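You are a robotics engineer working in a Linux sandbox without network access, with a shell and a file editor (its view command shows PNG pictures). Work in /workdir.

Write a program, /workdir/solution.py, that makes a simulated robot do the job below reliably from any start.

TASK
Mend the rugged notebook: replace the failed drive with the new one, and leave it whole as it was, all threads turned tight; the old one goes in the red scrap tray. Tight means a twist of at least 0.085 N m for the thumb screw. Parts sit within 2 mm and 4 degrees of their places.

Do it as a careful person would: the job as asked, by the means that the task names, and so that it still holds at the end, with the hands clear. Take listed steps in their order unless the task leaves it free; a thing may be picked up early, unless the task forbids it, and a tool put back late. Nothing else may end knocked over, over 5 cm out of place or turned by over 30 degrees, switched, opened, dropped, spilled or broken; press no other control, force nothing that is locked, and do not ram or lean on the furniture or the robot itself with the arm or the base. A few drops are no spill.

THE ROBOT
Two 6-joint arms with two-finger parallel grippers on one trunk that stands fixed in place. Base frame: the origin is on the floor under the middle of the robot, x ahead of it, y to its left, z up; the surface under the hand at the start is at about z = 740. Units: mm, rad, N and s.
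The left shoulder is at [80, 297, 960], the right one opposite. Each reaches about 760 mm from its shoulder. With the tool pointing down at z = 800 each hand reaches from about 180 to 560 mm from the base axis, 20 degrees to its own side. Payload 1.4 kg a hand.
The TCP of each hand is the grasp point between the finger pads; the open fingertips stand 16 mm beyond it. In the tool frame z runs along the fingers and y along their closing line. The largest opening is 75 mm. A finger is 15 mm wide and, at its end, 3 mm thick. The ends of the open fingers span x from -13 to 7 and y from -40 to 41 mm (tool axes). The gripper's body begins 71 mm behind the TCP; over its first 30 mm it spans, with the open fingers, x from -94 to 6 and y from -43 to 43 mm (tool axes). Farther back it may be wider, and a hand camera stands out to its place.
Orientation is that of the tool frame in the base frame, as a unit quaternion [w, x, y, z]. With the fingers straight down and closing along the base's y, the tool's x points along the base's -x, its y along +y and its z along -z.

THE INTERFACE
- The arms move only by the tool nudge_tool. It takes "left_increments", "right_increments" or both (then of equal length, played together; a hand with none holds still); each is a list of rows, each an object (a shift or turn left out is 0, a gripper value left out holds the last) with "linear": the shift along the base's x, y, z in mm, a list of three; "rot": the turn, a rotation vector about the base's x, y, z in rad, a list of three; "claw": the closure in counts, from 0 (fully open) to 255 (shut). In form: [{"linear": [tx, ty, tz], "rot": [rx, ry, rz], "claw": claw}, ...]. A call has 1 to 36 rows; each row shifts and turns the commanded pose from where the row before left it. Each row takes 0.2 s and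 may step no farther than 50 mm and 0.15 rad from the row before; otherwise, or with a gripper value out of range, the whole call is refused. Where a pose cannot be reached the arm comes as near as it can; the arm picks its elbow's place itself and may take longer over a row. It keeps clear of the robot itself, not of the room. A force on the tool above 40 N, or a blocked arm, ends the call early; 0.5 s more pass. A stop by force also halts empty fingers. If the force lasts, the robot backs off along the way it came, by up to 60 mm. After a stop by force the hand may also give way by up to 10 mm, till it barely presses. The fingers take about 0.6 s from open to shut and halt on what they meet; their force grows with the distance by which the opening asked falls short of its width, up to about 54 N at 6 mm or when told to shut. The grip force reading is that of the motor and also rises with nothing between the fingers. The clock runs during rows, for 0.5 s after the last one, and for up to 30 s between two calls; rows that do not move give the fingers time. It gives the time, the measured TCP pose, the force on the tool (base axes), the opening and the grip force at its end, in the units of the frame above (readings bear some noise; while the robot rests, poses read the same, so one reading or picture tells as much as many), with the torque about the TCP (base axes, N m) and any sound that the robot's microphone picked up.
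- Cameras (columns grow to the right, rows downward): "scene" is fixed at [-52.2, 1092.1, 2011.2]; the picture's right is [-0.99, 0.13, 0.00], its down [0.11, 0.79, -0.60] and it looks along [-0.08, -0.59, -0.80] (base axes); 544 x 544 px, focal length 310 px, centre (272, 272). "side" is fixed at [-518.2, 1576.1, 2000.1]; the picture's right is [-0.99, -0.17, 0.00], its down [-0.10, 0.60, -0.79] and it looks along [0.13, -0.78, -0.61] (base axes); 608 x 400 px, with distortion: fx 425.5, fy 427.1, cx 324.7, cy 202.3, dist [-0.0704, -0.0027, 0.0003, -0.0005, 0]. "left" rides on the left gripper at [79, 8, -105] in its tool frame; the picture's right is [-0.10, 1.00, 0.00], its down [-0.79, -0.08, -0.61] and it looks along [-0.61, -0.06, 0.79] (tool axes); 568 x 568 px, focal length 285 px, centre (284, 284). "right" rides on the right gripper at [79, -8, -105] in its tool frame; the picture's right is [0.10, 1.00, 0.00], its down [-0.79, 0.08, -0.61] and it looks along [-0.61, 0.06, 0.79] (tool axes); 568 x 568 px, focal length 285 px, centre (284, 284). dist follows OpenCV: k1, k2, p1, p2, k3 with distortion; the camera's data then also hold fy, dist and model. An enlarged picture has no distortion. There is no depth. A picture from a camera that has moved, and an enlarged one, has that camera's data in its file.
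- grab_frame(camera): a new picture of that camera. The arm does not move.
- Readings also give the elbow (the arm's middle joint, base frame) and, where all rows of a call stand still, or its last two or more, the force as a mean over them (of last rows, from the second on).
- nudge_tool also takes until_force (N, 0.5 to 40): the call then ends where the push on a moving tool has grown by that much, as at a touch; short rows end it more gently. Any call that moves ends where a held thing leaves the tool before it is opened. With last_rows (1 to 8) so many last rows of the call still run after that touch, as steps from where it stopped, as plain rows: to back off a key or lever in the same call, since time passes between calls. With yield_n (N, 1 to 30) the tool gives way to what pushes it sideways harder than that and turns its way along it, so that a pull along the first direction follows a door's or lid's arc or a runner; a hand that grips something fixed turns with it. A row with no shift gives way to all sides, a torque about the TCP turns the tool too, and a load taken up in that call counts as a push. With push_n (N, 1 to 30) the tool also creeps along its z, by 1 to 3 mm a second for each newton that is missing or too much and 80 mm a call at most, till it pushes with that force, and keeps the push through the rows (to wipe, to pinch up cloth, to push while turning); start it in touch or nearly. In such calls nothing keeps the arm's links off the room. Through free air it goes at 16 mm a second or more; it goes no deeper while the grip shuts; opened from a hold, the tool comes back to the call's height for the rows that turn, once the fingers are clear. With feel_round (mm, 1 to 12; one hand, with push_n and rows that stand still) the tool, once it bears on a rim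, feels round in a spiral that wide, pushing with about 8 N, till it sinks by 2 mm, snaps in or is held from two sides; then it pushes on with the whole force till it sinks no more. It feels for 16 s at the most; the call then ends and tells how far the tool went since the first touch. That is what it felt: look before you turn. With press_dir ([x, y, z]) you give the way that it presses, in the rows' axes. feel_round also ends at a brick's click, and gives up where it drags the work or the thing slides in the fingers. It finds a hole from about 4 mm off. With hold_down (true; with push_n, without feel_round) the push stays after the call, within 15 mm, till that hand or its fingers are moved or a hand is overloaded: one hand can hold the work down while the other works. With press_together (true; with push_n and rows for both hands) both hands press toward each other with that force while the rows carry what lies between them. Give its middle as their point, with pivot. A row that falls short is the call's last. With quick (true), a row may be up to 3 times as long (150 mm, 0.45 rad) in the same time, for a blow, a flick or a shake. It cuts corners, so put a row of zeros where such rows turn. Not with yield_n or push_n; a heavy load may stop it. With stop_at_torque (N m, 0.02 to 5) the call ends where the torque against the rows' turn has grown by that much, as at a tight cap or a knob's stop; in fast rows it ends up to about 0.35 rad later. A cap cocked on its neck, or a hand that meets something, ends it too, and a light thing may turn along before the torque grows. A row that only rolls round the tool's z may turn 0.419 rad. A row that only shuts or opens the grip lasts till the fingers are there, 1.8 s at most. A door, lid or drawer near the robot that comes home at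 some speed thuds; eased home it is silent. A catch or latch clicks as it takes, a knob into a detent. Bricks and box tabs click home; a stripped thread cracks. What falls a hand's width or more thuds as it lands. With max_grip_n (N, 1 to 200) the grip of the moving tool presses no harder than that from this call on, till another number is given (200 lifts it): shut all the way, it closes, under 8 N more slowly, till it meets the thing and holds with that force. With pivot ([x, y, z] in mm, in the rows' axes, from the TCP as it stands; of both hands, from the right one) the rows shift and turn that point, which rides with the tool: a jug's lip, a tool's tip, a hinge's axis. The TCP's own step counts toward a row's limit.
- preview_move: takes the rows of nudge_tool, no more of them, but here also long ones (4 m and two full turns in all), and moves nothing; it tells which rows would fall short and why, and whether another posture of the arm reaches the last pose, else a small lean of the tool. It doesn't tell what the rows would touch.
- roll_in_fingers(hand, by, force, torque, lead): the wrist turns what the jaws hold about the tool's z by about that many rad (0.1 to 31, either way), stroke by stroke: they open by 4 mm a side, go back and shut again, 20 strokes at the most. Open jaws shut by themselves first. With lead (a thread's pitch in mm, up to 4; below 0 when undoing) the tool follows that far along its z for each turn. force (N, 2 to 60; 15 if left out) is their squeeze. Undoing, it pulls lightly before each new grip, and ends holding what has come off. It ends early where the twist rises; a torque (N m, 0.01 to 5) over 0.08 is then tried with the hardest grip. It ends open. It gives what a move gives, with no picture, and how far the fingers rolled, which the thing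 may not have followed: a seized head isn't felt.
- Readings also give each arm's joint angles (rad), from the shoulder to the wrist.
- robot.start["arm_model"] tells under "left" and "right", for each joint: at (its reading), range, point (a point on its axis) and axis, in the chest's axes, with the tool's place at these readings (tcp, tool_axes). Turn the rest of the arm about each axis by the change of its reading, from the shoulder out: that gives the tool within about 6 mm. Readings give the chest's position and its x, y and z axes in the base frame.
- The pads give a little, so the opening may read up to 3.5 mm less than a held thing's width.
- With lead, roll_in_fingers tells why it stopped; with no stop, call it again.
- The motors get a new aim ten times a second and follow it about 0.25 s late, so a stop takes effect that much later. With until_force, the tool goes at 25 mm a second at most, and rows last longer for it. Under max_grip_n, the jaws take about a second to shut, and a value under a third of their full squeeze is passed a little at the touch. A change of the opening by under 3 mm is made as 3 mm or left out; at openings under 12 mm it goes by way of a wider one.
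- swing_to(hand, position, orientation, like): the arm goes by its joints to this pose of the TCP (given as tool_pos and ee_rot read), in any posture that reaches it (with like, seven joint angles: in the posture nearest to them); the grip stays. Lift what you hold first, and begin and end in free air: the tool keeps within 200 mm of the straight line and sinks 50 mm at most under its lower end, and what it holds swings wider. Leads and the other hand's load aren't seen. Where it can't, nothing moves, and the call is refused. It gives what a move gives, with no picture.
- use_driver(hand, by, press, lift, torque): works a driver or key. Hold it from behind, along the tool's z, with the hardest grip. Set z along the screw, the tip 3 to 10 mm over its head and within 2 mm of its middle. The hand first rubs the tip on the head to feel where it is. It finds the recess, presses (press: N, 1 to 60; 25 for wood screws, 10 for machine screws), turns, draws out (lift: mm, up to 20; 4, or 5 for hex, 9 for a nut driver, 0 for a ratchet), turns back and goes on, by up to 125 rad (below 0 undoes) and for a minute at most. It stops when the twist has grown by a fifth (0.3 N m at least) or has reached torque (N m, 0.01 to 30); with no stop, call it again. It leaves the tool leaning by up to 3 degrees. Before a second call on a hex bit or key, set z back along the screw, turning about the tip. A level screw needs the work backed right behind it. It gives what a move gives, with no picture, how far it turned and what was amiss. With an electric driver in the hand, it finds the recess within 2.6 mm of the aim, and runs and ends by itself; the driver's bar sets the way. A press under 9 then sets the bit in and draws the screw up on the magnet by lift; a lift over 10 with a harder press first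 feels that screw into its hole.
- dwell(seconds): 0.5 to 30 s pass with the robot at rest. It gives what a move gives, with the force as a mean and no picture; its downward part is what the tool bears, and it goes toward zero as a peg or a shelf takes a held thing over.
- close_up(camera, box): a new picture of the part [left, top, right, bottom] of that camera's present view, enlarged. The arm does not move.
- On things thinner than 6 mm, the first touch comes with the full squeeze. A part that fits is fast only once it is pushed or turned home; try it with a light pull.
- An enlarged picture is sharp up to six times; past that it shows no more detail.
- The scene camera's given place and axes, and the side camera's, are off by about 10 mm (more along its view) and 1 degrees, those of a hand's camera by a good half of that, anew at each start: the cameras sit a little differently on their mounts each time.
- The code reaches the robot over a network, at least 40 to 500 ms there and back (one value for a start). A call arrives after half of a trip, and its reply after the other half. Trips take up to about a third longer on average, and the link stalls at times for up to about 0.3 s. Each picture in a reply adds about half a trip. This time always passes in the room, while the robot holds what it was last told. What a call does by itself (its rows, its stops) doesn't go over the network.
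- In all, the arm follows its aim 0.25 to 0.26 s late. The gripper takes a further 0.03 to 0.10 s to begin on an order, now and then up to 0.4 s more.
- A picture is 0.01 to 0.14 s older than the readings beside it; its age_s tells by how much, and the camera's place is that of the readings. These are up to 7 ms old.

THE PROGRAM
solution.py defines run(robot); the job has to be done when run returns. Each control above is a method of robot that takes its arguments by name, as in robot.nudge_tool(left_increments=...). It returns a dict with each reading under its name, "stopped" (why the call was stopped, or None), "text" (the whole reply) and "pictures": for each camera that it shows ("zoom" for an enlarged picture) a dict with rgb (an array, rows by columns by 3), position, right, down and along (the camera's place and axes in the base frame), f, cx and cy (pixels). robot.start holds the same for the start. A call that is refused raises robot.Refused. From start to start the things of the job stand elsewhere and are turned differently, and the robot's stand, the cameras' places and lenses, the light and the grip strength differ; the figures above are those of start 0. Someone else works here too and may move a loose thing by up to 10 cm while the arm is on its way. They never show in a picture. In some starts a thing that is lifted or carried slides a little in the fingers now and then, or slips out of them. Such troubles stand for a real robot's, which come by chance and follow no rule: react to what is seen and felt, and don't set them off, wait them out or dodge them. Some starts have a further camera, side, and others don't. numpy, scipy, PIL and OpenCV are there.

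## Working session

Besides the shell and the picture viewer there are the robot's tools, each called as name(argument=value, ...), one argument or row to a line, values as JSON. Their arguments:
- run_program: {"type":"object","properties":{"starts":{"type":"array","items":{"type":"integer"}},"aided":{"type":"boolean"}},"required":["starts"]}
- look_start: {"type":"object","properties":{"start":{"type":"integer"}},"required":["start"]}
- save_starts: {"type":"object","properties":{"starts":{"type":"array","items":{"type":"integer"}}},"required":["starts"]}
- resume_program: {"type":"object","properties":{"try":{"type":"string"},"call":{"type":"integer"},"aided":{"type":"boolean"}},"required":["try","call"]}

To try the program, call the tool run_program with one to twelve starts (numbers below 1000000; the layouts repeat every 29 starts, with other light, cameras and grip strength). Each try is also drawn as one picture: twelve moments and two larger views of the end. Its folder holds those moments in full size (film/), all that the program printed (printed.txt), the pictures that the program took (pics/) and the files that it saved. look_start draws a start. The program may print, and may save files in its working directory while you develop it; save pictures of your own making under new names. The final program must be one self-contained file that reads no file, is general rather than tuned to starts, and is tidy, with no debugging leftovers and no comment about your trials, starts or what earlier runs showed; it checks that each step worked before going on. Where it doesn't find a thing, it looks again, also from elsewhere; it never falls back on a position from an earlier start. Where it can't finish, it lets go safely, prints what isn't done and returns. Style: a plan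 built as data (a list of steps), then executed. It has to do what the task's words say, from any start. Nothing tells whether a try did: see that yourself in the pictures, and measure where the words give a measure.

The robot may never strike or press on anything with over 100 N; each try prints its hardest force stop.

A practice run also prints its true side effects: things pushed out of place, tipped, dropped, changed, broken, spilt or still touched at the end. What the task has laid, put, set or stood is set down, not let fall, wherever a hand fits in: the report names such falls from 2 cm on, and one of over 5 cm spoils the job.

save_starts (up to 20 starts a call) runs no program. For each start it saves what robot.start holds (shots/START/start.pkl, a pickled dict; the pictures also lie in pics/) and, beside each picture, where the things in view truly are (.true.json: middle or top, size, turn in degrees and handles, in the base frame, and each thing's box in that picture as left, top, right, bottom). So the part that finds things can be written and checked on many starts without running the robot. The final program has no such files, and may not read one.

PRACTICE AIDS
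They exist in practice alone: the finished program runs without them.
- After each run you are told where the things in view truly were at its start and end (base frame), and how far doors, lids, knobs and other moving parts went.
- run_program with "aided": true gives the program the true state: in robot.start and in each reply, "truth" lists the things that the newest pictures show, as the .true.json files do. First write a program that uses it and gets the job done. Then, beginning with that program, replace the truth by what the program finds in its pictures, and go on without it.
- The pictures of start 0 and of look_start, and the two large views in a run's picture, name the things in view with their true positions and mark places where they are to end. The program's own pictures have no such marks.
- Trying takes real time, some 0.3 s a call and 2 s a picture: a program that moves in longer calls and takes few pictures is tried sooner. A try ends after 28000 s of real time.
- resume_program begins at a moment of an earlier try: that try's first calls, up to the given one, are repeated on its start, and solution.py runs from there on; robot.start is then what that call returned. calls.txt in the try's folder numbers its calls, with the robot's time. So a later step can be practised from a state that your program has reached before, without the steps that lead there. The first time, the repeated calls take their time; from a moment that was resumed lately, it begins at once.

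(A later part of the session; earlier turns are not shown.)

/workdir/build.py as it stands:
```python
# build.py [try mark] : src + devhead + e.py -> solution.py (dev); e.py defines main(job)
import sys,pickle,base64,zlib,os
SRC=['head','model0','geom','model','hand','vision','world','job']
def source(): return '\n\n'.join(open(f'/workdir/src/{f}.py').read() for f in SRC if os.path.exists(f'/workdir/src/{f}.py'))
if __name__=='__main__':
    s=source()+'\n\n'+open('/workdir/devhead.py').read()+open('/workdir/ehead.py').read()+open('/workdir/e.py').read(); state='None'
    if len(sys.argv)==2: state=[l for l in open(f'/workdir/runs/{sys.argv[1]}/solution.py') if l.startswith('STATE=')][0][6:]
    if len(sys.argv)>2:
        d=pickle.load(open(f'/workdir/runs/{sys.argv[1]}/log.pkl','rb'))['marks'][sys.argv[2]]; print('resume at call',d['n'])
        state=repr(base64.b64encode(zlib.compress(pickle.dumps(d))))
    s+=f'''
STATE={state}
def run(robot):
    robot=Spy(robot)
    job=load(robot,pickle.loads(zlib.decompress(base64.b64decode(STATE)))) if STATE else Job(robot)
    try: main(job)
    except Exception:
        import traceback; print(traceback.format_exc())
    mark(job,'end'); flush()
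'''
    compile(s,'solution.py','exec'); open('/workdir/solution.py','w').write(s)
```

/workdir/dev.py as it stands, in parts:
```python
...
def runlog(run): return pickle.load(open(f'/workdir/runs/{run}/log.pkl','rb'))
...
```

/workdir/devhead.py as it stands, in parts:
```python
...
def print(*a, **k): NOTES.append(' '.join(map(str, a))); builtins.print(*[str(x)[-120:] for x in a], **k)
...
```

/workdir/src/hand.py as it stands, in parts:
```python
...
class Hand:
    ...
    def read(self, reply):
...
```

run_program(
  starts=[1001,1008,1009,1013,1021,1020,1007,1010,1012,1014,1006,1018],
  aided=true,
)

```text
start 1001: the program ran to its end; ended at 2132 s after 881 calls; force stops 0; side effects: none; picture: runs/060_start1001/film.png
truly, at the start (base frame, mm): service cover middle [511.0, 215.0, 789.0], turned -90.0 degrees; drive middle [348.0, -54.0, 750.0], turned -130.0 degrees; clip-in battery middle [423.0, 215.0, 782.0], turned -90.0 degrees; thumb screw middle [561.0, 303.0, 786.0], turned -90.0 degrees; red scrap tray top [577.0, -106.0, 744.0], turned -86.0 degrees; screw block middle [460.0, -50.0, 748.0], turned -90.0 degrees; steel thumb nut middle [331.0, -315.0, 757.0], turned 90.0 degrees; cooler clip middle [379.0, -315.0, 762.0], turned -90.0 degrees; rugged notebook middle [485.0, 215.0, 771.0], turned -90.0 degrees; steel thumb nut middle [331.0, -361.0, 757.0], turned 90.0 degrees; cooler clip middle [379.0, -360.0, 762.0], turned -90.0 degrees; red scrap tray middle [577.0, -106.0, 752.0], turned -86.0 degrees; parts block middle [355.0, -385.0, 746.0], turned -90.0 degrees; steel thumb nut middle [331.0, -407.0, 757.0], turned 90.0 degrees; beeper middle [379.0, -405.0, 754.0], turned -90.0 degrees; mainboard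 middle [535.0, -395.0, 769.0], turned -90.0 degrees
truly, at the end (base frame, mm): service cover middle [510.0, 216.0, 789.0], turned -90.0 degrees; drive middle [510.0, 155.0, 771.0], turned -90.0 degrees; clip-in battery middle [422.0, 215.0, 782.0], turned -90.0 degrees; thumb screw middle [560.0, 127.0, 786.0], turned 142.0 degrees; failed drive middle [569.0, -123.0, 754.0], turned -85.0 degrees; red scrap tray top [577.0, -106.0, 744.0], turned -86.0 degrees; steel thumb nut middle [331.0, -407.0, 757.0], turned 90.0 degrees; steel thumb nut middle [331.0, -453.0, 757.0], turned 90.0 degrees; steel thumb nut middle [331.0, -361.0, 757.0], turned 90.0 degrees; beeper middle [379.0, -405.0, 754.0], turned -90.0 degrees; cooler clip middle [379.0, -360.0, 762.0], turned -90.0 degrees; parts block middle [355.0, -385.0, 746.0], turned -90.0 degrees; steel thumb nut middle [331.0, -315.0, 757.0], turned 90.0 degrees; cooler clip middle [379.0, -315.0, 762.0], turned -90.0 degrees; processor pad middle [350.0, -535.0, 746.0], turned -90.0 degrees; finned cooler middle [340.0, -650.0, 758.0], turned -86.0 degrees

start 1008: the program ran to its end; ended at 2091 s after 799 calls; force stops 0; side effects: none; picture: runs/060_start1008/film.png
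truly, at the start (base frame, mm): service cover middle [461.0, 165.0, 789.0], turned -90.0 degrees; drive middle [302.0, -78.0, 750.0], turned -25.0 degrees; clip-in battery middle [373.0, 165.0, 782.0], turned -90.0 degrees; thumb screw middle [511.0, 253.0, 786.0], turned -90.0 degrees; thumb screw middle [511.0, 77.0, 786.0], turned -90.0 degrees; red scrap tray top [560.0, -120.0, 744.0], turned -93.0 degrees; rugged notebook middle [435.0, 165.0, 771.0], turned -90.0 degrees; screw block middle [410.0, -100.0, 748.0], turned -90.0 degrees; notebook leaflet middle [676.0, 188.0, 873.0], turned -91.0 degrees; red scrap tray middle [560.0, -120.0, 752.0], turned -93.0 degrees; steel thumb nut middle [281.0, -365.0, 757.0], turned 90.0 degrees; cooler clip middle [329.0, -365.0, 762.0], turned -90.0 degrees; cooler clip middle [329.0, -410.0, 762.0], turned -90.0 degrees; steel thumb nut middle [281.0, -411.0, 757.0], turned 90.0 degrees; parts block middle [305.0, -435.0, 746.0], turned -90.0 degrees
truly, at the end (base frame, mm): service cover middle [461.0, 165.0, 789.0], turned -90.0 degrees; drive middle [460.0, 105.0, 771.0], turned -90.0 degrees; clip-in battery middle [372.0, 165.0, 782.0], turned -90.0 degrees; thumb screw middle [510.0, 77.0, 786.0], turned 166.0 degrees; failed drive middle [546.0, -135.0, 754.0], turned -91.0 degrees; red scrap tray top [560.0, -120.0, 744.0], turned -93.0 degrees; cooler clip middle [329.0, -410.0, 762.0], turned -90.0 degrees; cooler clip middle [329.0, -365.0, 762.0], turned -90.0 degrees; steel thumb nut middle [281.0, -411.0, 757.0], turned 90.0 degrees; beeper middle [329.0, -455.0, 754.0], turned -90.0 degrees; steel thumb nut middle [281.0, -457.0, 757.0], turned 90.0 degrees; steel thumb nut middle [281.0,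 -365.0, 757.0], turned 90.0 degrees; parts block middle [305.0, -435.0, 746.0], turned -90.0 degrees; steel thumb nut middle [281.0, -503.0, 757.0], turned 90.0 degrees; mainboard middle [485.0, -445.0, 769.0], turned -90.0 degrees; processor pad middle [300.0, -585.0, 746.0], turned -90.0 degrees

start 1009: the program ran to its end; ended at 2237 s after 839 calls; force stops 0; side effects: none; picture: runs/060_start1009/film.png
truly, at the start (base frame, mm): service cover middle [461.0, 165.0, 789.0], turned -90.0 degrees; drive middle [306.0, -73.0, 750.0], turned 133.0 degrees; clip-in battery middle [373.0, 165.0, 782.0], turned -90.0 degrees; thumb screw middle [511.0, 253.0, 786.0], turned -90.0 degrees; thumb screw middle [511.0, 77.0, 786.0], turned -90.0 degrees; red scrap tray top [567.0, -140.0, 744.0], turned -89.0 degrees; rugged notebook middle [435.0, 165.0, 771.0], turned -90.0 degrees; screw block middle [410.0, -100.0, 748.0], turned -90.0 degrees; steel thumb nut middle [281.0, -365.0, 757.0], turned 90.0 degrees; notebook leaflet middle [684.0, 165.0, 873.0], turned -90.0 degrees; cooler clip middle [329.0, -365.0, 762.0], turned -90.0 degrees; red scrap tray middle [567.0, -140.0, 752.0], turned -89.0 degrees; cooler clip middle [329.0, -410.0, 762.0], turned -90.0 degrees; parts block middle [305.0, -435.0, 746.0], turned -90.0 degrees
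truly, at the end (base frame, mm): service cover middle [461.0, 166.0, 789.0], turned -90.0 degrees; drive middle [461.0, 105.0, 771.0], turned -90.0 degrees; clip-in battery middle [373.0, 165.0, 783.0], turned -90.0 degrees; thumb screw middle [511.0, 77.0, 786.0], turned -159.0 degrees; failed drive middle [553.0, -156.0, 754.0], turned -89.0 degrees; red scrap tray top [567.0, -140.0, 744.0], turned -89.0 degrees; cooler clip middle [329.0, -410.0, 762.0], turned -90.0 degrees; steel thumb nut middle [281.0, -411.0, 757.0], turned 90.0 degrees; beeper middle [329.0, -455.0, 754.0], turned -90.0 degrees; cooler clip middle [329.0, -365.0, 762.0], turned -90.0 degrees; steel thumb nut middle [281.0, -457.0, 757.0], turned 90.0 degrees; steel thumb nut middle [281.0, -365.0, 757.0], turned 90.0 degrees; parts block middle [305.0, -435.0, 746.0], turned -90.0 degrees; steel thumb nut middle [281.0, -503.0, 757.0], turned 90.0 degrees; processor pad middle [300.0, -585.0, 746.0], turned -90.0 degrees; mainboard middle [485.0, -445.0, 769.0], turned -90.0 degrees

start 1013: the program ran to its end; ended at 1922 s after 816 calls; force stops 0; side effects: none; picture: runs/060_start1013/film.png
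truly, at the start (base frame, mm): service cover middle [461.0, 165.0, 789.0], turned -90.0 degrees; drive middle [297.0, -69.0, 750.0], turned 143.0 degrees; clip-in battery middle [373.0, 165.0, 782.0], turned -90.0 degrees; thumb screw middle [511.0, 253.0, 786.0], turned -90.0 degrees; thumb screw middle [511.0, 77.0, 786.0], turned -90.0 degrees; red scrap tray top [509.0, -157.0, 744.0], turned -84.0 degrees; rugged notebook middle [435.0, 165.0, 771.0], turned -90.0 degrees; screw block middle [410.0, -100.0, 748.0], turned -90.0 degrees; red scrap tray middle [509.0, -157.0, 752.0], turned -84.0 degrees; steel thumb nut middle [281.0, -365.0, 757.0], turned 90.0 degrees; cooler clip middle [329.0, -365.0, 762.0], turned -90.0 degrees; cooler clip middle [329.0, -410.0, 762.0], turned -90.0 degrees; notebook leaflet middle [690.0, 177.0, 873.0], turned -91.0 degrees; parts block middle [305.0, -435.0, 746.0], turned -90.0 degrees
truly, at the end (base frame, mm): service cover middle [461.0, 166.0, 789.0], turned -90.0 degrees; drive middle [461.0, 105.0, 771.0], turned -90.0 degrees; clip-in battery middle [373.0, 165.0, 782.0], turned -90.0 degrees; thumb screw middle [511.0, 77.0, 786.0], turned 164.0 degrees; failed drive middle [495.0, -174.0, 754.0], turned -84.0 degrees; red scrap tray top [509.0, -157.0, 744.0], turned -84.0 degrees; cooler clip middle [329.0, -410.0, 762.0], turned -90.0 degrees; cooler clip middle [329.0, -365.0, 762.0], turned -90.0 degrees; steel thumb nut middle [281.0, -411.0, 757.0], turned 90.0 degrees; beeper middle [329.0, -455.0, 754.0], turned -90.0 degrees; steel thumb nut middle [281.0, -457.0, 757.0], turned 90.0 degrees; steel thumb nut middle [281.0, -365.0, 757.0], turned 90.0 degrees; parts block middle [305.0, -435.0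, 746.0], turned -90.0 degrees; steel thumb nut middle [281.0, -503.0, 757.0], turned 90.0 degrees; mainboard middle [485.0, -445.0, 769.0], turned -90.0 degrees; board rest middle [485.0, -445.0, 747.0], turned -90.0 degrees
I don't see the battery where it should be

start 1021: the program ran to its end; ended at 2207 s after 883 calls; force stops 0; side effects: none; picture: runs/060_start1021/film.png
truly, at the start (base frame, mm): service cover middle [461.0, 165.0, 789.0], turned -90.0 degrees; drive middle [299.0, -145.0, 750.0], turned 43.0 degrees; clip-in battery middle [373.0, 165.0, 782.0], turned -90.0 degrees; thumb screw middle [511.0, 253.0, 786.0], turned -90.0 degrees; thumb screw middle [511.0, 77.0, 786.0], turned -90.0 degrees; red scrap tray top [515.0, -141.0, 744.0], turned -90.0 degrees; white precision screwdriver middle [280.0, 695.0, 747.0], turned -178.0 degrees; blue precision screwdriver middle [322.0, 695.0, 747.0], turned 4.0 degrees; screw block middle [410.0, -100.0, 748.0], turned -90.0 degrees; red precision screwdriver middle [372.0, 695.0, 747.0], turned 4.0 degrees; yellow precision screwdriver middle [421.0, 695.0, 747.0], turned 2.0 degrees; steel thumb nut middle [281.0, -365.0, 757.0], turned 90.0 degrees; cooler clip middle [329.0, -365.0, 762.0], turned -90.0 degrees; red scrap tray middle [515.0, -141.0, 752.0], turned -90.0 degrees; green precision screwdriver middle [269.0, 830.0, 747.0], turned -5.0 degrees; steel thumb nut middle [281.0, -411.0, 757.0], turned 90.0 degrees
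truly, at the end (base frame, mm): service cover middle [461.0, 165.0, 789.0], turned -90.0 degrees; drive middle [461.0, 105.0, 771.0], turned -90.0 degrees; clip-in battery middle [373.0, 165.0, 782.0], turned -90.0 degrees; thumb screw middle [511.0, 77.0, 786.0], turned 128.0 degrees; failed drive middle [500.0, -153.0, 754.0], turned -90.0 degrees; red scrap tray top [515.0, -141.0, 744.0], turned -90.0 degrees; cooler clip middle [329.0, -410.0, 762.0], turned -90.0 degrees; cooler clip middle [329.0, -365.0, 762.0], turned -90.0 degrees; beeper middle [329.0, -455.0, 754.0], turned -90.0 degrees; steel thumb nut middle [281.0, -411.0, 757.0], turned 90.0 degrees; steel thumb nut middle [281.0, -457.0, 757.0], turned 90.0 degrees; steel thumb nut middle [281.0, -365.0, 757.0], turned 90.0 degrees; parts block middle [305.0, -435.0, 746.0], turned -90.0 degrees; steel thumb nut middle [281.0, -503.0, 757.0], turned 90.0 degrees; mainboard middle [485.0, -445.0, 769.0], turned -90.0 degrees; board rest middle [485.0, -445.0, 747.0], turned -90.0 degrees
stopped in row 11 (left hand): the held thing left the tool; the commanded pose is now the measured one

start 1020: the program ran to its end; ended at 2204 s after 847 calls; force stops 0; side effects: none; picture: runs/060_start1020/film.png
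truly, at the start (base frame, mm): service cover middle [461.0, 165.0, 789.0], turned -90.0 degrees; drive middle [295.0, -132.0, 750.0], turned 125.0 degrees; clip-in battery middle [373.0, 165.0, 782.0], turned -90.0 degrees; thumb screw middle [511.0, 253.0, 786.0], turned -90.0 degrees; thumb screw middle [511.0, 77.0, 786.0], turned -90.0 degrees; red scrap tray top [585.0, -131.0, 744.0], turned -91.0 degrees; screw block middle [410.0, -100.0, 748.0], turned -90.0 degrees; rugged notebook middle [435.0, 165.0, 771.0], turned -90.0 degrees; cooler clip middle [329.0, -365.0, 762.0], turned -90.0 degrees; steel thumb nut middle [281.0, -365.0, 757.0], turned 90.0 degrees; red scrap tray middle [585.0, -131.0, 752.0], turned -91.0 degrees; cooler clip middle [329.0, -410.0, 762.0], turned -90.0 degrees; parts block middle [305.0, -435.0, 746.0], turned -90.0 degrees; mainboard middle [485.0, -445.0, 769.0], turned -90.0 degrees; notebook leaflet middle [679.0, 224.0, 873.0], turned -91.0 degrees
truly, at the end (base frame, mm): service cover middle [461.0, 165.0, 789.0], turned -90.0 degrees; drive middle [460.0, 105.0, 771.0], turned -90.0 degrees; clip-in battery middle [373.0, 165.0, 782.0], turned -90.0 degrees; thumb screw middle [510.0, 77.0, 786.0], turned -166.0 degrees; failed drive middle [575.0, -146.0, 754.0], turned -91.0 degrees; red scrap tray top [585.0, -131.0, 744.0], turned -91.0 degrees; cooler clip middle [329.0, -410.0, 762.0], turned -90.0 degrees; cooler clip middle [329.0, -365.0, 762.0], turned -90.0 degrees; steel thumb nut middle [281.0, -411.0, 757.0], turned 90.0 degrees; beeper middle [329.0, -455.0, 754.0], turned -90.0 degrees; steel thumb nut middle [281.0, -457.0, 757.0], turned 90.0 degrees; steel thumb nut middle [281.0, -365.0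, 757.0], turned 90.0 degrees; parts block middle [305.0, -435.0, 746.0], turned -90.0 degrees; steel thumb nut middle [281.0, -503.0, 757.0], turned 90.0 degrees; mainboard middle [485.0, -445.0, 769.0], turned -90.0 degrees; processor pad middle [300.0, -585.0, 746.0], turned -90.0 degrees
stopped in row 14 (left hand): the held thing left the tool; the commanded pose is now the measured one

start 1007: the program ran to its end; ended at 2395 s after 937 calls; force stops 0; side effects: none; picture: runs/060_start1007/film.png
truly, at the start (base frame, mm): service cover middle [511.0, 115.0, 789.0], turned -90.0 degrees; drive middle [326.0, -132.0, 750.0], turned 58.0 degrees; clip-in battery middle [423.0, 115.0, 782.0], turned -90.0 degrees; thumb screw middle [561.0, 203.0, 786.0], turned -90.0 degrees; red scrap tray top [575.0, -196.0, 744.0], turned -107.0 degrees; screw block middle [460.0, -150.0, 748.0], turned -90.0 degrees; rugged notebook middle [485.0, 115.0, 771.0], turned -90.0 degrees; steel thumb nut middle [331.0, -415.0, 757.0], turned 90.0 degrees; cooler clip middle [379.0, -415.0, 762.0], turned -90.0 degrees; red scrap tray middle [575.0, -196.0, 752.0], turned -107.0 degrees; steel thumb nut middle [331.0, -461.0, 757.0], turned 90.0 degrees; cooler clip middle [379.0, -460.0, 762.0], turned -90.0 degrees; parts block middle [355.0, -485.0, 746.0], turned -90.0 degrees
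truly, at the end (base frame, mm): service cover middle [510.0, 116.0, 789.0], turned -90.0 degrees; drive middle [511.0, 55.0, 771.0], turned -90.0 degrees; clip-in battery middle [423.0, 115.0, 783.0], turned -90.0 degrees; thumb screw middle [561.0, 27.0, 786.0], turned 151.0 degrees; failed drive middle [559.0, -207.0, 754.0], turned -107.0 degrees; red scrap tray top [575.0, -196.0, 744.0], turned -107.0 degrees; steel thumb nut middle [331.0, -415.0, 757.0], turned 90.0 degrees; steel thumb nut middle [331.0, -461.0, 757.0], turned 90.0 degrees; cooler clip middle [379.0, -415.0, 762.0], turned -90.0 degrees; cooler clip middle [379.0, -460.0, 762.0], turned -90.0 degrees; steel thumb nut middle [331.0, -507.0, 757.0], turned 90.0 degrees; parts block middle [355.0, -485.0, 746.0], turned -90.0 degrees; beeper middle [379.0, -505.0, 754.0], turned -90.0 degrees; steel thumb nut middle [331.0, -553.0, 757.0], turned 90.0 degrees; white precision screwdriver middle [330.0, 645.0, 747.0], turned -178.0 degrees; blue precision screwdriver middle [372.0, 645.0, 747.0], turned 4.0 degrees
I don't see the old drive where it should be

start 1010: the program ran to its end; ended at 2651 s after 971 calls; force stops 1, the hardest at 40 N; side effects: none; picture: runs/060_start1010/film.png
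truly, at the start (base frame, mm): service cover middle [511.0, 115.0, 789.0], turned -90.0 degrees; drive middle [364.0, -168.0, 750.0], turned 123.0 degrees; clip-in battery middle [423.0, 115.0, 782.0], turned -90.0 degrees; thumb screw middle [561.0, 203.0, 786.0], turned -90.0 degrees; thumb screw middle [561.0, 27.0, 786.0], turned -90.0 degrees; red scrap tray top [565.0, -175.0, 744.0], turned -96.0 degrees; screw block middle [460.0, -150.0, 748.0], turned -90.0 degrees; white precision screwdriver middle [330.0, 645.0, 747.0], turned -178.0 degrees; blue precision screwdriver middle [372.0, 645.0, 747.0], turned 4.0 degrees; red precision screwdriver middle [422.0, 645.0, 747.0], turned 4.0 degrees; red scrap tray middle [565.0, -175.0, 752.0], turned -96.0 degrees; yellow precision screwdriver middle [471.0, 645.0, 747.0], turned 2.0 degrees; rugged notebook middle [485.0, 115.0, 771.0], turned -90.0 degrees; steel thumb nut middle [331.0, -415.0, 757.0], turned 90.0 degrees; cooler clip middle [379.0, -415.0, 762.0], turned -90.0 degrees; green precision screwdriver middle [319.0, 780.0, 747.0], turned -5.0 degrees
truly, at the end (base frame, mm): service cover middle [510.0, 115.0, 789.0], turned -90.0 degrees; drive middle [510.0, 55.0, 771.0], turned -90.0 degrees; clip-in battery middle [422.0, 115.0, 782.0], turned -90.0 degrees; thumb screw middle [560.0, 27.0, 786.0], turned 142.0 degrees; failed drive middle [552.0, -190.0, 754.0], turned -96.0 degrees; red scrap tray top [565.0, -175.0, 744.0], turned -96.0 degrees; steel thumb nut middle [331.0, -415.0, 757.0], turned 90.0 degrees; cooler clip middle [379.0, -415.0, 762.0], turned -90.0 degrees; steel thumb nut middle [331.0, -461.0, 757.0], turned 90.0 degrees; cooler clip middle [379.0, -460.0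, 762.0], turned -90.0 degrees; steel thumb nut middle [331.0, -507.0, 757.0], turned 90.0 degrees; parts block middle [355.0, -485.0, 746.0], turned -90.0 degrees; beeper middle [379.0, -505.0, 754.0], turned -90.0 degrees; steel thumb nut middle [331.0, -553.0, 757.0], turned 90.0 degrees; white precision screwdriver middle [330.0, 645.0, 747.0], turned -178.0 degrees; blue precision screwdriver middle [372.0, 645.0, 747.0], turned 4.0 degrees
 on the tool passed its limit at 40 N (the readings are from after the stop); the commanded pose is now the measured one

start 1012: the program ran to its end; ended at 2059 s after 864 calls; force stops 0; side effects: none; picture: runs/060_start1012/film.png
truly, at the start (base frame, mm): service cover middle [461.0, 165.0, 789.0], turned -90.0 degrees; drive middle [326.0, -104.0, 750.0], turned -100.0 degrees; clip-in battery middle [373.0, 165.0, 782.0], turned -90.0 degrees; thumb screw middle [511.0, 253.0, 786.0], turned -90.0 degrees; thumb screw middle [511.0, 77.0, 786.0], turned -90.0 degrees; red scrap tray top [546.0, -146.0, 744.0], turned -84.0 degrees; rugged notebook middle [435.0, 165.0, 771.0], turned -90.0 degrees; screw block middle [410.0, -100.0, 748.0], turned -90.0 degrees; cooler clip middle [329.0, -365.0, 762.0], turned -90.0 degrees; steel thumb nut middle [281.0, -365.0, 757.0], turned 90.0 degrees; red scrap tray middle [546.0, -146.0, 752.0], turned -84.0 degrees; cooler clip middle [329.0, -410.0, 762.0], turned -90.0 degrees; steel thumb nut middle [281.0, -411.0, 757.0], turned 90.0 degrees; notebook leaflet middle [684.0, 165.0, 873.0], turned -90.0 degrees; parts block middle [305.0, -435.0, 746.0], turned -90.0 degrees; beeper middle [329.0, -455.0, 754.0], turned -90.0 degrees
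truly, at the end (base frame, mm): service cover middle [460.0, 165.0, 789.0], turned -90.0 degrees; drive middle [460.0, 105.0, 771.0], turned -90.0 degrees; clip-in battery middle [372.0, 165.0, 782.0], turned -90.0 degrees; thumb screw middle [510.0, 77.0, 786.0], turned 123.0 degrees; failed drive middle [547.0, -145.0, 754.0], turned 96.0 degrees; red scrap tray top [546.0, -146.0, 744.0], turned -84.0 degrees; cooler clip middle [329.0, -410.0, 762.0], turned -90.0 degrees; cooler clip middle [329.0, -365.0, 762.0], turned -90.0 degrees; steel thumb nut middle [281.0, -411.0, 757.0], turned 90.0 degrees; beeper middle [329.0, -455.0, 754.0], turned -90.0 degrees; steel thumb nut middle [281.0, -457.0, 757.0], turned 90.0 degrees; steel thumb nut middle [281.0, -365.0, 757.0], turned 90.0 degrees; parts block middle [305.0, -435.0, 746.0], turned -90.0 degrees; steel thumb nut middle [281.0, -503.0, 757.0], turned 90.0 degrees; mainboard middle [485.0, -445.0, 769.0], turned -90.0 degrees; board rest middle [485.0, -445.0, 747.0], turned -90.0 degrees
the fingers have missed the cover
I don't see the cover where it should be

start 1014: the program ran to its end; ended at 2292 s after 1063 calls; force stops 0; side effects: none; picture: runs/060_start1014/film.png
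truly, at the start (base frame, mm): service cover middle [511.0, 115.0, 789.0], turned -90.0 degrees; drive middle [352.0, -206.0, 750.0], turned 27.0 degrees; clip-in battery middle [423.0, 115.0, 782.0], turned -90.0 degrees; thumb screw middle [561.0, 203.0, 786.0], turned -90.0 degrees; thumb screw middle [561.0, 27.0, 786.0], turned -90.0 degrees; red scrap tray top [561.0, -150.0, 744.0], turned -97.0 degrees; white precision screwdriver middle [330.0, 645.0, 747.0], turned -178.0 degrees; blue precision screwdriver middle [372.0, 645.0, 747.0], turned 4.0 degrees; screw block middle [460.0, -150.0, 748.0], turned -90.0 degrees; red precision screwdriver middle [422.0, 645.0, 747.0], turned 4.0 degrees; yellow precision screwdriver middle [471.0, 645.0, 747.0], turned 2.0 degrees; steel thumb nut middle [331.0, -415.0, 757.0], turned 90.0 degrees; cooler clip middle [379.0, -415.0, 762.0], turned -90.0 degrees; green precision screwdriver middle [319.0, 780.0, 747.0], turned -5.0 degrees; red scrap tray middle [561.0, -150.0, 752.0], turned -97.0 degrees; orange precision screwdriver middle [378.0, 780.0, 747.0], turned 177.0 degrees
truly, at the end (base frame, mm): service cover middle [512.0, 115.0, 789.0], turned -90.0 degrees; drive middle [512.0, 55.0, 771.0], turned -90.0 degrees; clip-in battery middle [424.0, 115.0, 782.0], turned -90.0 degrees; thumb screw middle [562.0, 27.0, 786.0], turned -179.0 degrees; failed drive middle [547.0, -161.0, 754.0], turned -98.0 degrees; red scrap tray top [561.0, -150.0, 744.0], turned -97.0 degrees; steel thumb nut middle [331.0, -415.0, 757.0], turned 90.0 degrees; cooler clip middle [379.0, -415.0, 762.0], turned -90.0 degrees; steel thumb nut middle [331.0, -461.0, 757.0], turned 90.0 degrees; cooler clip middle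 [379.0, -460.0, 762.0], turned -90.0 degrees; steel thumb nut middle [331.0, -507.0, 757.0], turned 90.0 degrees; parts block middle [355.0, -485.0, 746.0], turned -90.0 degrees; beeper middle [379.0, -505.0, 754.0], turned -90.0 degrees; steel thumb nut middle [331.0, -553.0, 757.0], turned 90.0 degrees; white precision screwdriver middle [330.0, 645.0, 747.0], turned -178.0 degrees; blue precision screwdriver middle [372.0, 645.0, 747.0], turned 4.0 degrees
the cover doesn't sit right
the left screw doesn't go into its hole

start 1006: the program ran to its end; ended at 2333 s after 933 calls; force stops 0; side effects: none; picture: runs/060_start1006/film.png
truly, at the start (base frame, mm): service cover middle [511.0, 115.0, 789.0], turned -90.0 degrees; drive middle [352.0, -198.0, 750.0], turned 106.0 degrees; clip-in battery middle [423.0, 115.0, 782.0], turned -90.0 degrees; thumb screw middle [561.0, 203.0, 786.0], turned -90.0 degrees; thumb screw middle [561.0, 27.0, 786.0], turned -90.0 degrees; red scrap tray top [624.0, -175.0, 744.0], turned -76.0 degrees; white precision screwdriver middle [330.0, 645.0, 747.0], turned -178.0 degrees; blue precision screwdriver middle [372.0, 645.0, 747.0], turned 4.0 degrees; red precision screwdriver middle [422.0, 645.0, 747.0], turned 4.0 degrees; screw block middle [460.0, -150.0, 748.0], turned -90.0 degrees; yellow precision screwdriver middle [471.0, 645.0, 747.0], turned 2.0 degrees; green precision screwdriver middle [319.0, 780.0, 747.0], turned -5.0 degrees; steel thumb nut middle [331.0, -415.0, 757.0], turned 90.0 degrees; cooler clip middle [379.0, -415.0, 762.0], turned -90.0 degrees; orange precision screwdriver middle [378.0, 780.0, 747.0], turned 177.0 degrees; black precision screwdriver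 middle [419.0, 780.0, 747.0], turned -5.0 degrees
truly, at the end (base frame, mm): service cover middle [511.0, 116.0, 789.0], turned -90.0 degrees; drive middle [510.0, 56.0, 771.0], turned -90.0 degrees; clip-in battery middle [422.0, 115.0, 782.0], turned -90.0 degrees; thumb screw middle [560.0, 28.0, 786.0], turned 102.0 degrees; failed drive middle [622.0, -176.0, 754.0], turned 104.0 degrees; red scrap tray top [624.0, -175.0, 744.0], turned -76.0 degrees; steel thumb nut middle [331.0, -415.0, 757.0], turned 90.0 degrees; cooler clip middle [379.0, -415.0, 762.0], turned -90.0 degrees; steel thumb nut middle [331.0, -461.0, 757.0], turned 90.0 degrees; cooler clip middle [379.0, -460.0, 762.0], turned -90.0 degrees; steel thumb nut middle [331.0, -507.0, 757.0], turned 90.0 degrees; parts block middle [355.0, -485.0, 746.0], turned -90.0 degrees; beeper middle [379.0, -505.0, 754.0], turned -90.0 degrees; steel thumb nut middle [331.0, -553.0, 757.0], turned 90.0 degrees; white precision screwdriver middle [330.0, 645.0, 747.0], turned -178.0 degrees; blue precision screwdriver middle [372.0, 645.0, 747.0], turned 4.0 degrees

start 1018: the program ran to its end; ended at 2150 s after 889 calls; force stops 0; side effects: none; picture: runs/060_start1018/film.png
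truly, at the start (base frame, mm): service cover middle [511.0, 165.0, 789.0], turned -90.0 degrees; drive middle [346.0, -85.0, 750.0], turned -114.0 degrees; clip-in battery middle [423.0, 165.0, 782.0], turned -90.0 degrees; thumb screw middle [561.0, 253.0, 786.0], turned -90.0 degrees; red scrap tray top [561.0, -163.0, 744.0], turned -86.0 degrees; rugged notebook middle [485.0, 165.0, 771.0], turned -90.0 degrees; screw block middle [460.0, -100.0, 748.0], turned -90.0 degrees; steel thumb nut middle [331.0, -365.0, 757.0], turned 90.0 degrees; cooler clip middle [379.0, -365.0, 762.0], turned -90.0 degrees; red scrap tray middle [561.0, -163.0, 752.0], turned -86.0 degrees; notebook leaflet middle [724.0, 187.0, 873.0], turned -89.0 degrees; cooler clip middle [379.0, -410.0, 762.0], turned -90.0 degrees
truly, at the end (base frame, mm): service cover middle [512.0, 166.0, 789.0], turned -90.0 degrees; drive middle [511.0, 105.0, 771.0], turned -90.0 degrees; clip-in battery middle [423.0, 165.0, 783.0], turned -90.0 degrees; thumb screw middle [561.0, 77.0, 786.0], turned 156.0 degrees; failed drive middle [560.0, -164.0, 754.0], turned 94.0 degrees; red scrap tray top [561.0, -163.0, 744.0], turned -86.0 degrees; steel thumb nut middle [331.0, -411.0, 757.0], turned 90.0 degrees; cooler clip middle [379.0, -410.0, 762.0], turned -90.0 degrees; steel thumb nut middle [331.0, -457.0, 757.0], turned 90.0 degrees; steel thumb nut middle [331.0, -365.0, 757.0], turned 90.0 degrees; cooler clip middle [379.0, -365.0, 762.0], turned -90.0 degrees; beeper middle [379.0, -455.0, 754.0], turned -90.0 degrees; parts block middle [355.0, -435.0, 746.0], turned -90.0 degrees; steel thumb nut middle [331.0, -503.0, 757.0], turned 90.0 degrees; processor pad middle [350.0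, -585.0, 746.0], turned -90.0 degrees; mainboard middle [535.0, -445.0, 769.0], turned -90.0 degrees
```

```bash
cd /workdir; for d in runs/060_*; do echo $d $(grep -c '#### done' $d/notes.txt) $(grep -c FAILED $d/notes.txt); done; grep -B8 -A6 "STOP" runs/060_start1010/notes.txt | cut -c1-200; echo; grep -B10 -A3 "have missed" runs/060_start1012/notes.txt | cut -c1-200; echo; grep -B22 -A3 "sit right" runs/060_start1014/notes.txt | cut -c1-200
```

```text
runs/060_start1001 23 0
runs/060_start1006 23 0
runs/060_start1007 23 0
runs/060_start1008 23 0
runs/060_start1009 23 0
runs/060_start1010 23 0
runs/060_start1012 23 0
runs/060_start1013 23 0
runs/060_start1014 23 0
runs/060_start1018 23 0
runs/060_start1020 23 0
runs/060_start1021 23 0
[310] look notebook:0.86 caddy:1.00 old drive:0.95 block:0.98 left screw:1.00 right screw:0.90 inner screw:0.83
[310]   screw [ -0.07  -0.08   0.12   0.52  -0.55 -21.65] [('thumb screw', [511.0, 123.0, 773.0], -90.0, 0), ('thumb screw', [460.0, -190.0, 756.0], -169.0, 0), ('thumb screw', [459.0, -149.0, 756.0],
[314]   turn 0.12 200 12.20 -0.06 [ 3.37 -0.28 -1.27]
[315]      back [0.16 0.42 0.95]
[316]   turn 0.45 22 12.70 -0.02 [-0.33 -1.17 -0.05]
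[317]      back [ 0.91 -0.12 -0.32]
[318]   turn 0.79 22 12.70 -0.09 [-0.31 -0.32 -1.3 ]
[319]      back [-0.49 -0.99 -1.34]
[320] STOP stopped in row 1 (left hand): the force on the tool passed its limit at 40 N (the readings are from after the stop); the commanded pose is now the mea
stopped in row 1 (left hand): the force on the tool passed its limit at 40 N (the readings are from after the stop); the commanded pose is now the measured one
[320] == mark trouble320
[326] stroke 0.25 -1.88 1.12
[330] look notebook:0.91 cover:1.00 battery:0.98 caddy:0.91 old drive:1.00 inner screw:1.00
[332] look notebook:0.95 caddy:0.96 old drive:0.83 block:1.00 inner screw:1.00
[334] look notebook:0.83 caddy:0.98 old drive:0.90 block:0.98 left screw:0.31 right screw:0.90 inner screw:1.00

[593] #### done 16 fit the caddy's screw and tighten it cpu 8.65 time 1405.40 [('steel caddy', [460.0, 120.0, 771.0], -90.0, 0), ('service cover', [379.0, 508.0, 746.0], 0.0, 0), ('drive', [460.0, 105
[593] == mark 16
[593] route cover left 11.60 0.25 0.50 notebook [26.  0. 43.] 0.00
[595] look notebook:0.92 cover:0.95 battery:0.81
[597] look notebook:0.97 cover:0.95 battery:0.86
[598]   align 0.41 [-0.25 -0.2  -0.98  0.04  0.18  0.03]
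[599] look notebook:0.98 cover:0.95 battery:0.82
[599]   align 0.35 [-0.13 -0.21 -0.98  0.05  0.16  0.02]
[600]   at grip [ 0.25 -0.33 -0.45 -0.03 -0.04 -0.07] [-0.09  0.71  2.13]
[602]   shut 0.00 [ 6.56  6.63  8.76  1.81 -1.32 -0.44]
the fingers have missed the cover
[602] == mark trouble602
[608] route cover left 11.60 0.25 0.50 notebook [26.  0. 43.] 0.00
[610] look notebook:0.94 cover:0.02 battery:0.72

[603]      back [ 0.76 -0.08 -0.28]
[606] look notebook:0.92 cover:1.00 battery:0.97 caddy:0.86 new drive:1.00 inner screw:1.00
[608] look notebook:0.89 caddy:0.99 new drive:0.95 block:0.86 left screw:0.84 right screw:0.81 inner screw:1.00
[608]   screw [  0.09  -0.06  -0.02   0.35   0.03 -21.95] [('thumb screw', [511.0, 123.0, 773.0], -155.0, 0), ('thumb screw', [461.0, -111.0, 756.0], -147.0, 0), ('thumb screw', [460.0, -151.0, 756.0]
[608] #### done 16 fit the caddy's screw and tighten it cpu 8.68 time 1429.60 [('steel caddy', [511.0, 69.0, 771.0], -90.0, 0), ('service cover', [450.0, 453.0, 746.0], 0.0, 0), ('drive', [511.0, 55.0
[608] == mark 16
[608] route cover left 11.60 0.35 0.50 notebook [26.  0. 43.] 0.00
[610] look notebook:0.93 cover:0.99 battery:0.85
[612] look notebook:0.99 cover:0.98 battery:0.72
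[612]   align 0.99 [ 0.31  0.48 -3.19  0.25 -0.21  0.11]
[613]   at grip [-0.81  0.01 -0.02  0.03 -0.03  0.02] [-0.06  0.17  2.71]
[615]   shut 11.30 [-0.68  0.1   0.16  0.05 -0.05  0.03]
[616] look notebook:0.97 cover:0.99 battery:0.72
[619] look notebook:0.85 cover:0.88 tray:0.67
[621] look notebook:0.86 cover:0.99
[622]   align 0.50 [ 0.06 -0.03 -1.63 -0.28 -0.27  0.03]
[624] look notebook:0.68 cover:1.00 tray:1.00
[624]   offset [ 2.51 -1.    1.97 -0.04 -0.31 -0.03] 2.39
[626] look notebook:0.72 cover:1.00 tray:1.00
[626]   offset [ 2.27 -0.72  1.64 -0.08 -0.37 -0.02] 2.20
[631] look notebook:0.86 cover:0.82 old drive:0.98 tray:0.87 block:0.98 left screw:0.87 right screw:0.80
[631]   offset [ 3.32 -0.27  0.27 -0.04 -0.04 -0.14] 0.40
the cover doesn't sit right
[631] == mark trouble631
[633] route cover left 11.60 0.35 0.50 notebook [26.  0. 43.] 0.00
[635] look notebook:0.90 cover:0.86 old drive:0.98 tray:0.90 block:1.00 left screw:0.90 right screw:0.95
```

```bash
cd /workdir && awk '/mark trouble631/{f=1} f{print} /mark 18/{exit}' runs/060_start1014/notes.txt | grep -v "screwed\|back" | cut -c1-150 | head -120; python - <<'E'
exec(open("/workdir/dev.py").read())
L=runlog('060_start1014')
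for n,k,kw,r in L['log']:
    if k=='grab_frame' and 615<n<790:
        t={x['name']:(x['centre'],x['yaw'],x['tilt']) for x in r.get('truth',[]) if 'centre' in x and x['name'] in('service cover','rugged notebook')}
        if t!=globals().get('o'): print(n,t)
        o=t
E
```

```text
[631] == mark trouble631
[633] route cover left 11.60 0.35 0.50 notebook [26.  0. 43.] 0.00
[635] look notebook:0.90 cover:0.86 old drive:0.98 tray:0.90 block:1.00 left screw:0.90 right screw:0.95
[637] look notebook:0.96 cover:0.89 old drive:0.94 tray:1.00 block:1.00 left screw:0.69 right screw:0.95
[637]   align 0.60 [-0.22  0.32 -1.82 -0.1   0.   -0.16]
[638]   at grip [-0.38 -0.64  0.13 -0.03  0.07 -0.15] [-0.36  0.48  4.96]
[640]   shut 11.30 [-0.14 -0.74  0.46 -0.04  0.03 -0.15]
[641] look notebook:0.90 cover:0.99
[642]   lifted [-2.2   0.76 10.77  0.24  0.65  0.01] [-1.16  0.63 -3.13]
[645] look notebook:0.90 cover:0.83 tray:0.55
[647] look notebook:0.95 cover:1.00
[651]   align 0.57 [-0.36  0.37  0.41 -0.22  0.21  0.06]
[652] look notebook:0.86 cover:1.00
[652]   align 0.45 [-0.11  0.4   0.54 -0.27  0.28  0.06]
[654] look notebook:0.83 cover:0.89
[654]   offset [ 0.07 -0.91  1.93  0.21 -0.18 -0.2 ] 2.56
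[656] look notebook:0.78 cover:0.84
[656]   offset [-0.99 -0.21 -0.19  0.19  0.15 -0.09] 0.36
[661] look notebook:0.87 cover:0.62 old drive:0.97 tray:0.70 block:0.96 left screw:0.80 right screw:0.87
[661]   loosened notebook:0.96 cover:0.82 old drive:0.97 tray:0.69 block:0.98 left screw:0.80 right screw:0.91
[661]   offset [-0.85  0.17  0.03  0.06 -0.    0.56] 0.15
[661] #### done 17 fit the cover cpu 9.62 time 1511.50 [('service cover', [512.0, 115.0, 789.0], -90.0, 0), ('drive', [511.0, 55.0, 771.0], -90.0, 0),
[661] == mark 17
[661] route left screw left 12.80 0.55 0.50 notebook [76.  88.  50.8] -0.20
[663] look notebook:0.88 cover:1.00 old drive:0.97 tray:0.78 block:0.93 left screw:1.00 right screw:1.00
[665] look notebook:0.93 old drive:0.98 tray:0.91 block:0.95 left screw:0.78 right screw:0.87
[669]   align 0.75 [ 0.43 -0.54  1.01 -0.61 -0.11 -0.03]
[670]   at grip [ 1.12 -1.28  1.06 -0.26 -0.31  0.  ] [ 0.25 -1.08  1.19]
[671] look notebook:0.96 old drive:0.91 tray:0.90 block:0.90 left screw:0.65 right screw:0.72
[675]   shut 12.50 [ 2.41 -1.2   0.93 -0.58 -0.48  0.19]
[675]   in hand [ 3.    0.   -0.71]
[678] look notebook:0.80 cover:1.00
[680] look notebook:0.84 cover:1.00
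[682]   align 0.28 [ 0.37  0.14  0.57 -0.09  0.1  -0.23]
[685] look notebook:0.82 cover:1.00
[685]   offset [ 1.68 -0.54 -0.46 -0.21 -0.26 -0.  ] -0.41
[687] look notebook:0.91 cover:0.97
[691]   align 0.42 [ 0.37 -0.34  0.83 -0.21  0.3  -0.3 ]
[692] look notebook:0.90 cover:0.96
[692]   align 0.34 [ 0.09 -0.19  0.62 -0.21  0.31 -0.28]
[695] look notebook:0.78 cover:0.99
[695]   offset [ 4.46  0.3   3.7   0.23 -0.63 -0.15] 3.80
[697] look notebook:0.86 cover:0.95
[698]   align 0.46 [-0.51 -0.09 -1.2  -0.06  0.4  -0.05]
[699] look notebook:0.80 cover:0.88
[699]   align 0.50 [-0.61 -0.   -1.39 -0.05  0.43 -0.04]
[702] look notebook:0.80 cover:0.97
[702]   offset [ 3.45  0.32  3.79  0.07 -0.5   0.02] 3.85
[704] look notebook:0.83 cover:0.94
[712]   align 0.87 [ 1.37 -0.22  1.99  0.15  0.08  0.07]
[713] look notebook:0.87 cover:0.95
[715]   align 0.25 [ 0.02  0.15 -0.51  0.23  0.46  0.08]
[718] look notebook:0.83 cover:0.97
[718]   offset [ 2.2  -0.07  3.9  -0.11 -0.13 -0.01] 3.93
[720] look notebook:0.83 cover:0.94
[721]   align 0.39 [-0.34 -0.03 -0.08 -0.03  0.27 -0.07]
[722] look notebook:0.84 cover:0.90
[730]   align 0.60 [-0.58  0.05 -0.14 -0.02  0.29 -0.05]
[733] look notebook:0.85 cover:0.97
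[733]   offset [ 2.97 -0.06  3.97 -0.08 -0.16 -0.09] 4.00
[735] look notebook:0.82 cover:0.95
[736]   align 0.44 [ 0.09 -0.29 -0.57 -0.07  0.17 -0.09]
[737] look notebook:0.82 cover:0.81
[737]   align 0.29 [-0.1  -0.17 -0.61 -0.06  0.2  -0.04]
[740] look notebook:0.85 cover:0.98
[740]   offset [ 4.51  0.07  4.14 -0.   -0.72 -0.06] 4.23
[742] look notebook:0.88 cover:0.96
[746]   align 0.31 [-0.64  0.14 -1.01 -0.1  -0.59 -0.08]
[747] look notebook:0.84 cover:0.95
[747]   align 0.42 [-0.79  0.24 -1.03 -0.09 -0.61 -0.07]
[750] look notebook:0.92 cover:0.96
[750]   offset [ 3.03 -0.08  3.91  0.   -0.46 -0.22] 3.96
[752] look notebook:0.88 cover:0.95
[753]   align 0.38 [ 0.35  0.15  0.03  0.01 -0.05  0.1 ]
[756] look notebook:0.91 cover:0.97
[756]   offset [ 3.84 -0.32  3.94 -0.09 -0.66  0.01] 4.03
[758] look notebook:0.89 cover:0.95
[760]   align 0.34 [ 0.39 -0.23  0.23  0.32 -0.03 -0.1 ]
[763] look notebook:0.90 cover:0.97
[763]   offset [ 2.81  0.05  3.82  0.01 -0.58 -0.  ] 3.89
the left screw doesn't go into its hole
[763] == mark trouble763
[767] look notebook:0.81 cover:0.98
[769] look notebook:0.87 cover:0.97
[777]   align 0.84 [ 0.86 -0.31  1.38 -0.16 -0.72  0.1 ]
[780] look notebook:0.87 cover:0.97
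[780]   offset [ 2.97 -0.   -0.09  0.03 -0.22  0.13] -0.06
[782] look notebook:0.87 cover:0.94
[784]   align 0.21 [-0.02 -0.22 -0.31  0.18  0.28  0.14]
[785] look notebook:0.84 cover:0.96
[785]   align 0.25 [-0.16  0.13 -0.38  0.2   0.29  0.15]
[788] look notebook:0.93 cover:0.97
[788]   offset [ 3.68  0.56  3.69  0.01 -0.62  0.28] 3.76
[790] look notebook:0.85 cover:0.95
[790]   align 0.28 [ 0.14  0.28 -0.   -0.13  0.07  0.17]
[791] look notebook:0.85 cover:0.95
[791]   align 0.28 [ 0.02  0.3   0.08 -0.14  0.05  0.18]
[794] look notebook:0.88 cover:0.97
[794]   offset [ 3.36 -0.55  3.79  0.   -0.86  0.14] 3.89
[796] look notebook:0.89 cover:0.96
[799]   align 0.41 [ 0.5  -0.31  1.01 -0.14  0.18 -0.13]
[802] look notebook:0.91 cover:0.97
[802]   offset [ 1.83  0.35  3.51  0.11 -0.16 -0.  ] 3.55
[804] look notebook:0.83 cover:0.93
[812]   align 0.84 [-0.6   0.34  0.18 -0.    0.49  0.05]
[813] look notebook:0.86 cover:0.94
[815]   align 0.49 [ 0.39  0.1  -0.32 -0.12 -0.04  0.05]
[816] look notebook:0.82 cover:0.95
[816]   align 0.35 [ 0.15  0.15 -0.55 -0.11 -0.    0.05]
[819] look notebook:0.86 cover:0.96
[819]   offset [ 3.15 -0.3   3.67  0.   -0.38 -0.1 ] 3.71
[821] look notebook:0.86 cover:0.96
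[821]   align 0.27 [ 0.4   0.09  0.6  -0.09  0.08 -0.03]
[824] look notebook:0.88 cover:0.97
[824]   offset [ 2.32  0.27  3.5   0.   -0.14  0.07] 3.52
[826] look notebook:0.88 cover:0.95
[834]   align 0.74 [ 0.62  0.3  -0.58 -0.45  0.2  -0.04]
[835] look notebook:0.89 cover:0.95
[843]   align 0.72 [-0.82  0.27 -0.88 -0.52  0.5  -0.13]
[846] look notebook:0.87 cover:0.97
616 {'service cover': ([450.0, 453.0, 746.0], 0.0, 0)}
619 {'service cover': ([508.0, 118.0, 818.0], -90.0, 1), 'rugged notebook': ([485.0, 115.0, 771.0], -90.0, 0)}
621 {'service cover': ([512.0, 116.0, 800.0], -90.0, 0), 'rugged notebook': ([485.0, 115.0, 771.0], -90.0, 0)}
624 {'service cover': ([514.0, 115.0, 792.0], -90.0, 0), 'rugged notebook': ([485.0, 115.0, 771.0], -90.0, 0)}
626 {'service cover': ([514.0, 115.0, 792.0], -90.0, 1), 'rugged notebook': ([485.0, 115.0, 771.0], -90.0, 0)}
631 {'service cover': ([514.0, 115.0, 791.0], -90.0, 1), 'rugged notebook': ([485.0, 115.0, 771.0], -90.0, 0)}
645 {'service cover': ([512.0, 116.0, 822.0], -90.0, 1), 'rugged notebook': ([485.0, 115.0, 771.0], -90.0, 0)}
647 {'service cover': ([510.0, 115.0, 796.0], -90.0, 0), 'rugged notebook': ([485.0, 115.0, 771.0], -90.0, 0)}
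652 {'service cover': ([511.0, 115.0, 798.0], -90.0, 0), 'rugged notebook': ([485.0, 115.0, 771.0], -90.0, 0)}
654 {'service cover': ([512.0, 115.0, 792.0], -90.0, 0), 'rugged notebook': ([485.0, 115.0, 771.0], -90.0, 0)}
656 {'service cover': ([511.0, 115.0, 789.0], -90.0, 0), 'rugged notebook': ([485.0, 115.0, 771.0], -90.0, 0)}
661 {'service cover': ([512.0, 115.0, 789.0], -90.0, 0), 'rugged notebook': ([485.0, 115.0, 771.0], -90.0, 0)}
697 {'service cover': ([511.0, 115.0, 789.0], -90.0, 0), 'rugged notebook': ([485.0, 115.0, 771.0], -90.0, 0)}
702 {'service cover': ([512.0, 115.0, 789.0], -90.0, 0), 'rugged notebook': ([485.0, 115.0, 771.0], -90.0, 0)}
```

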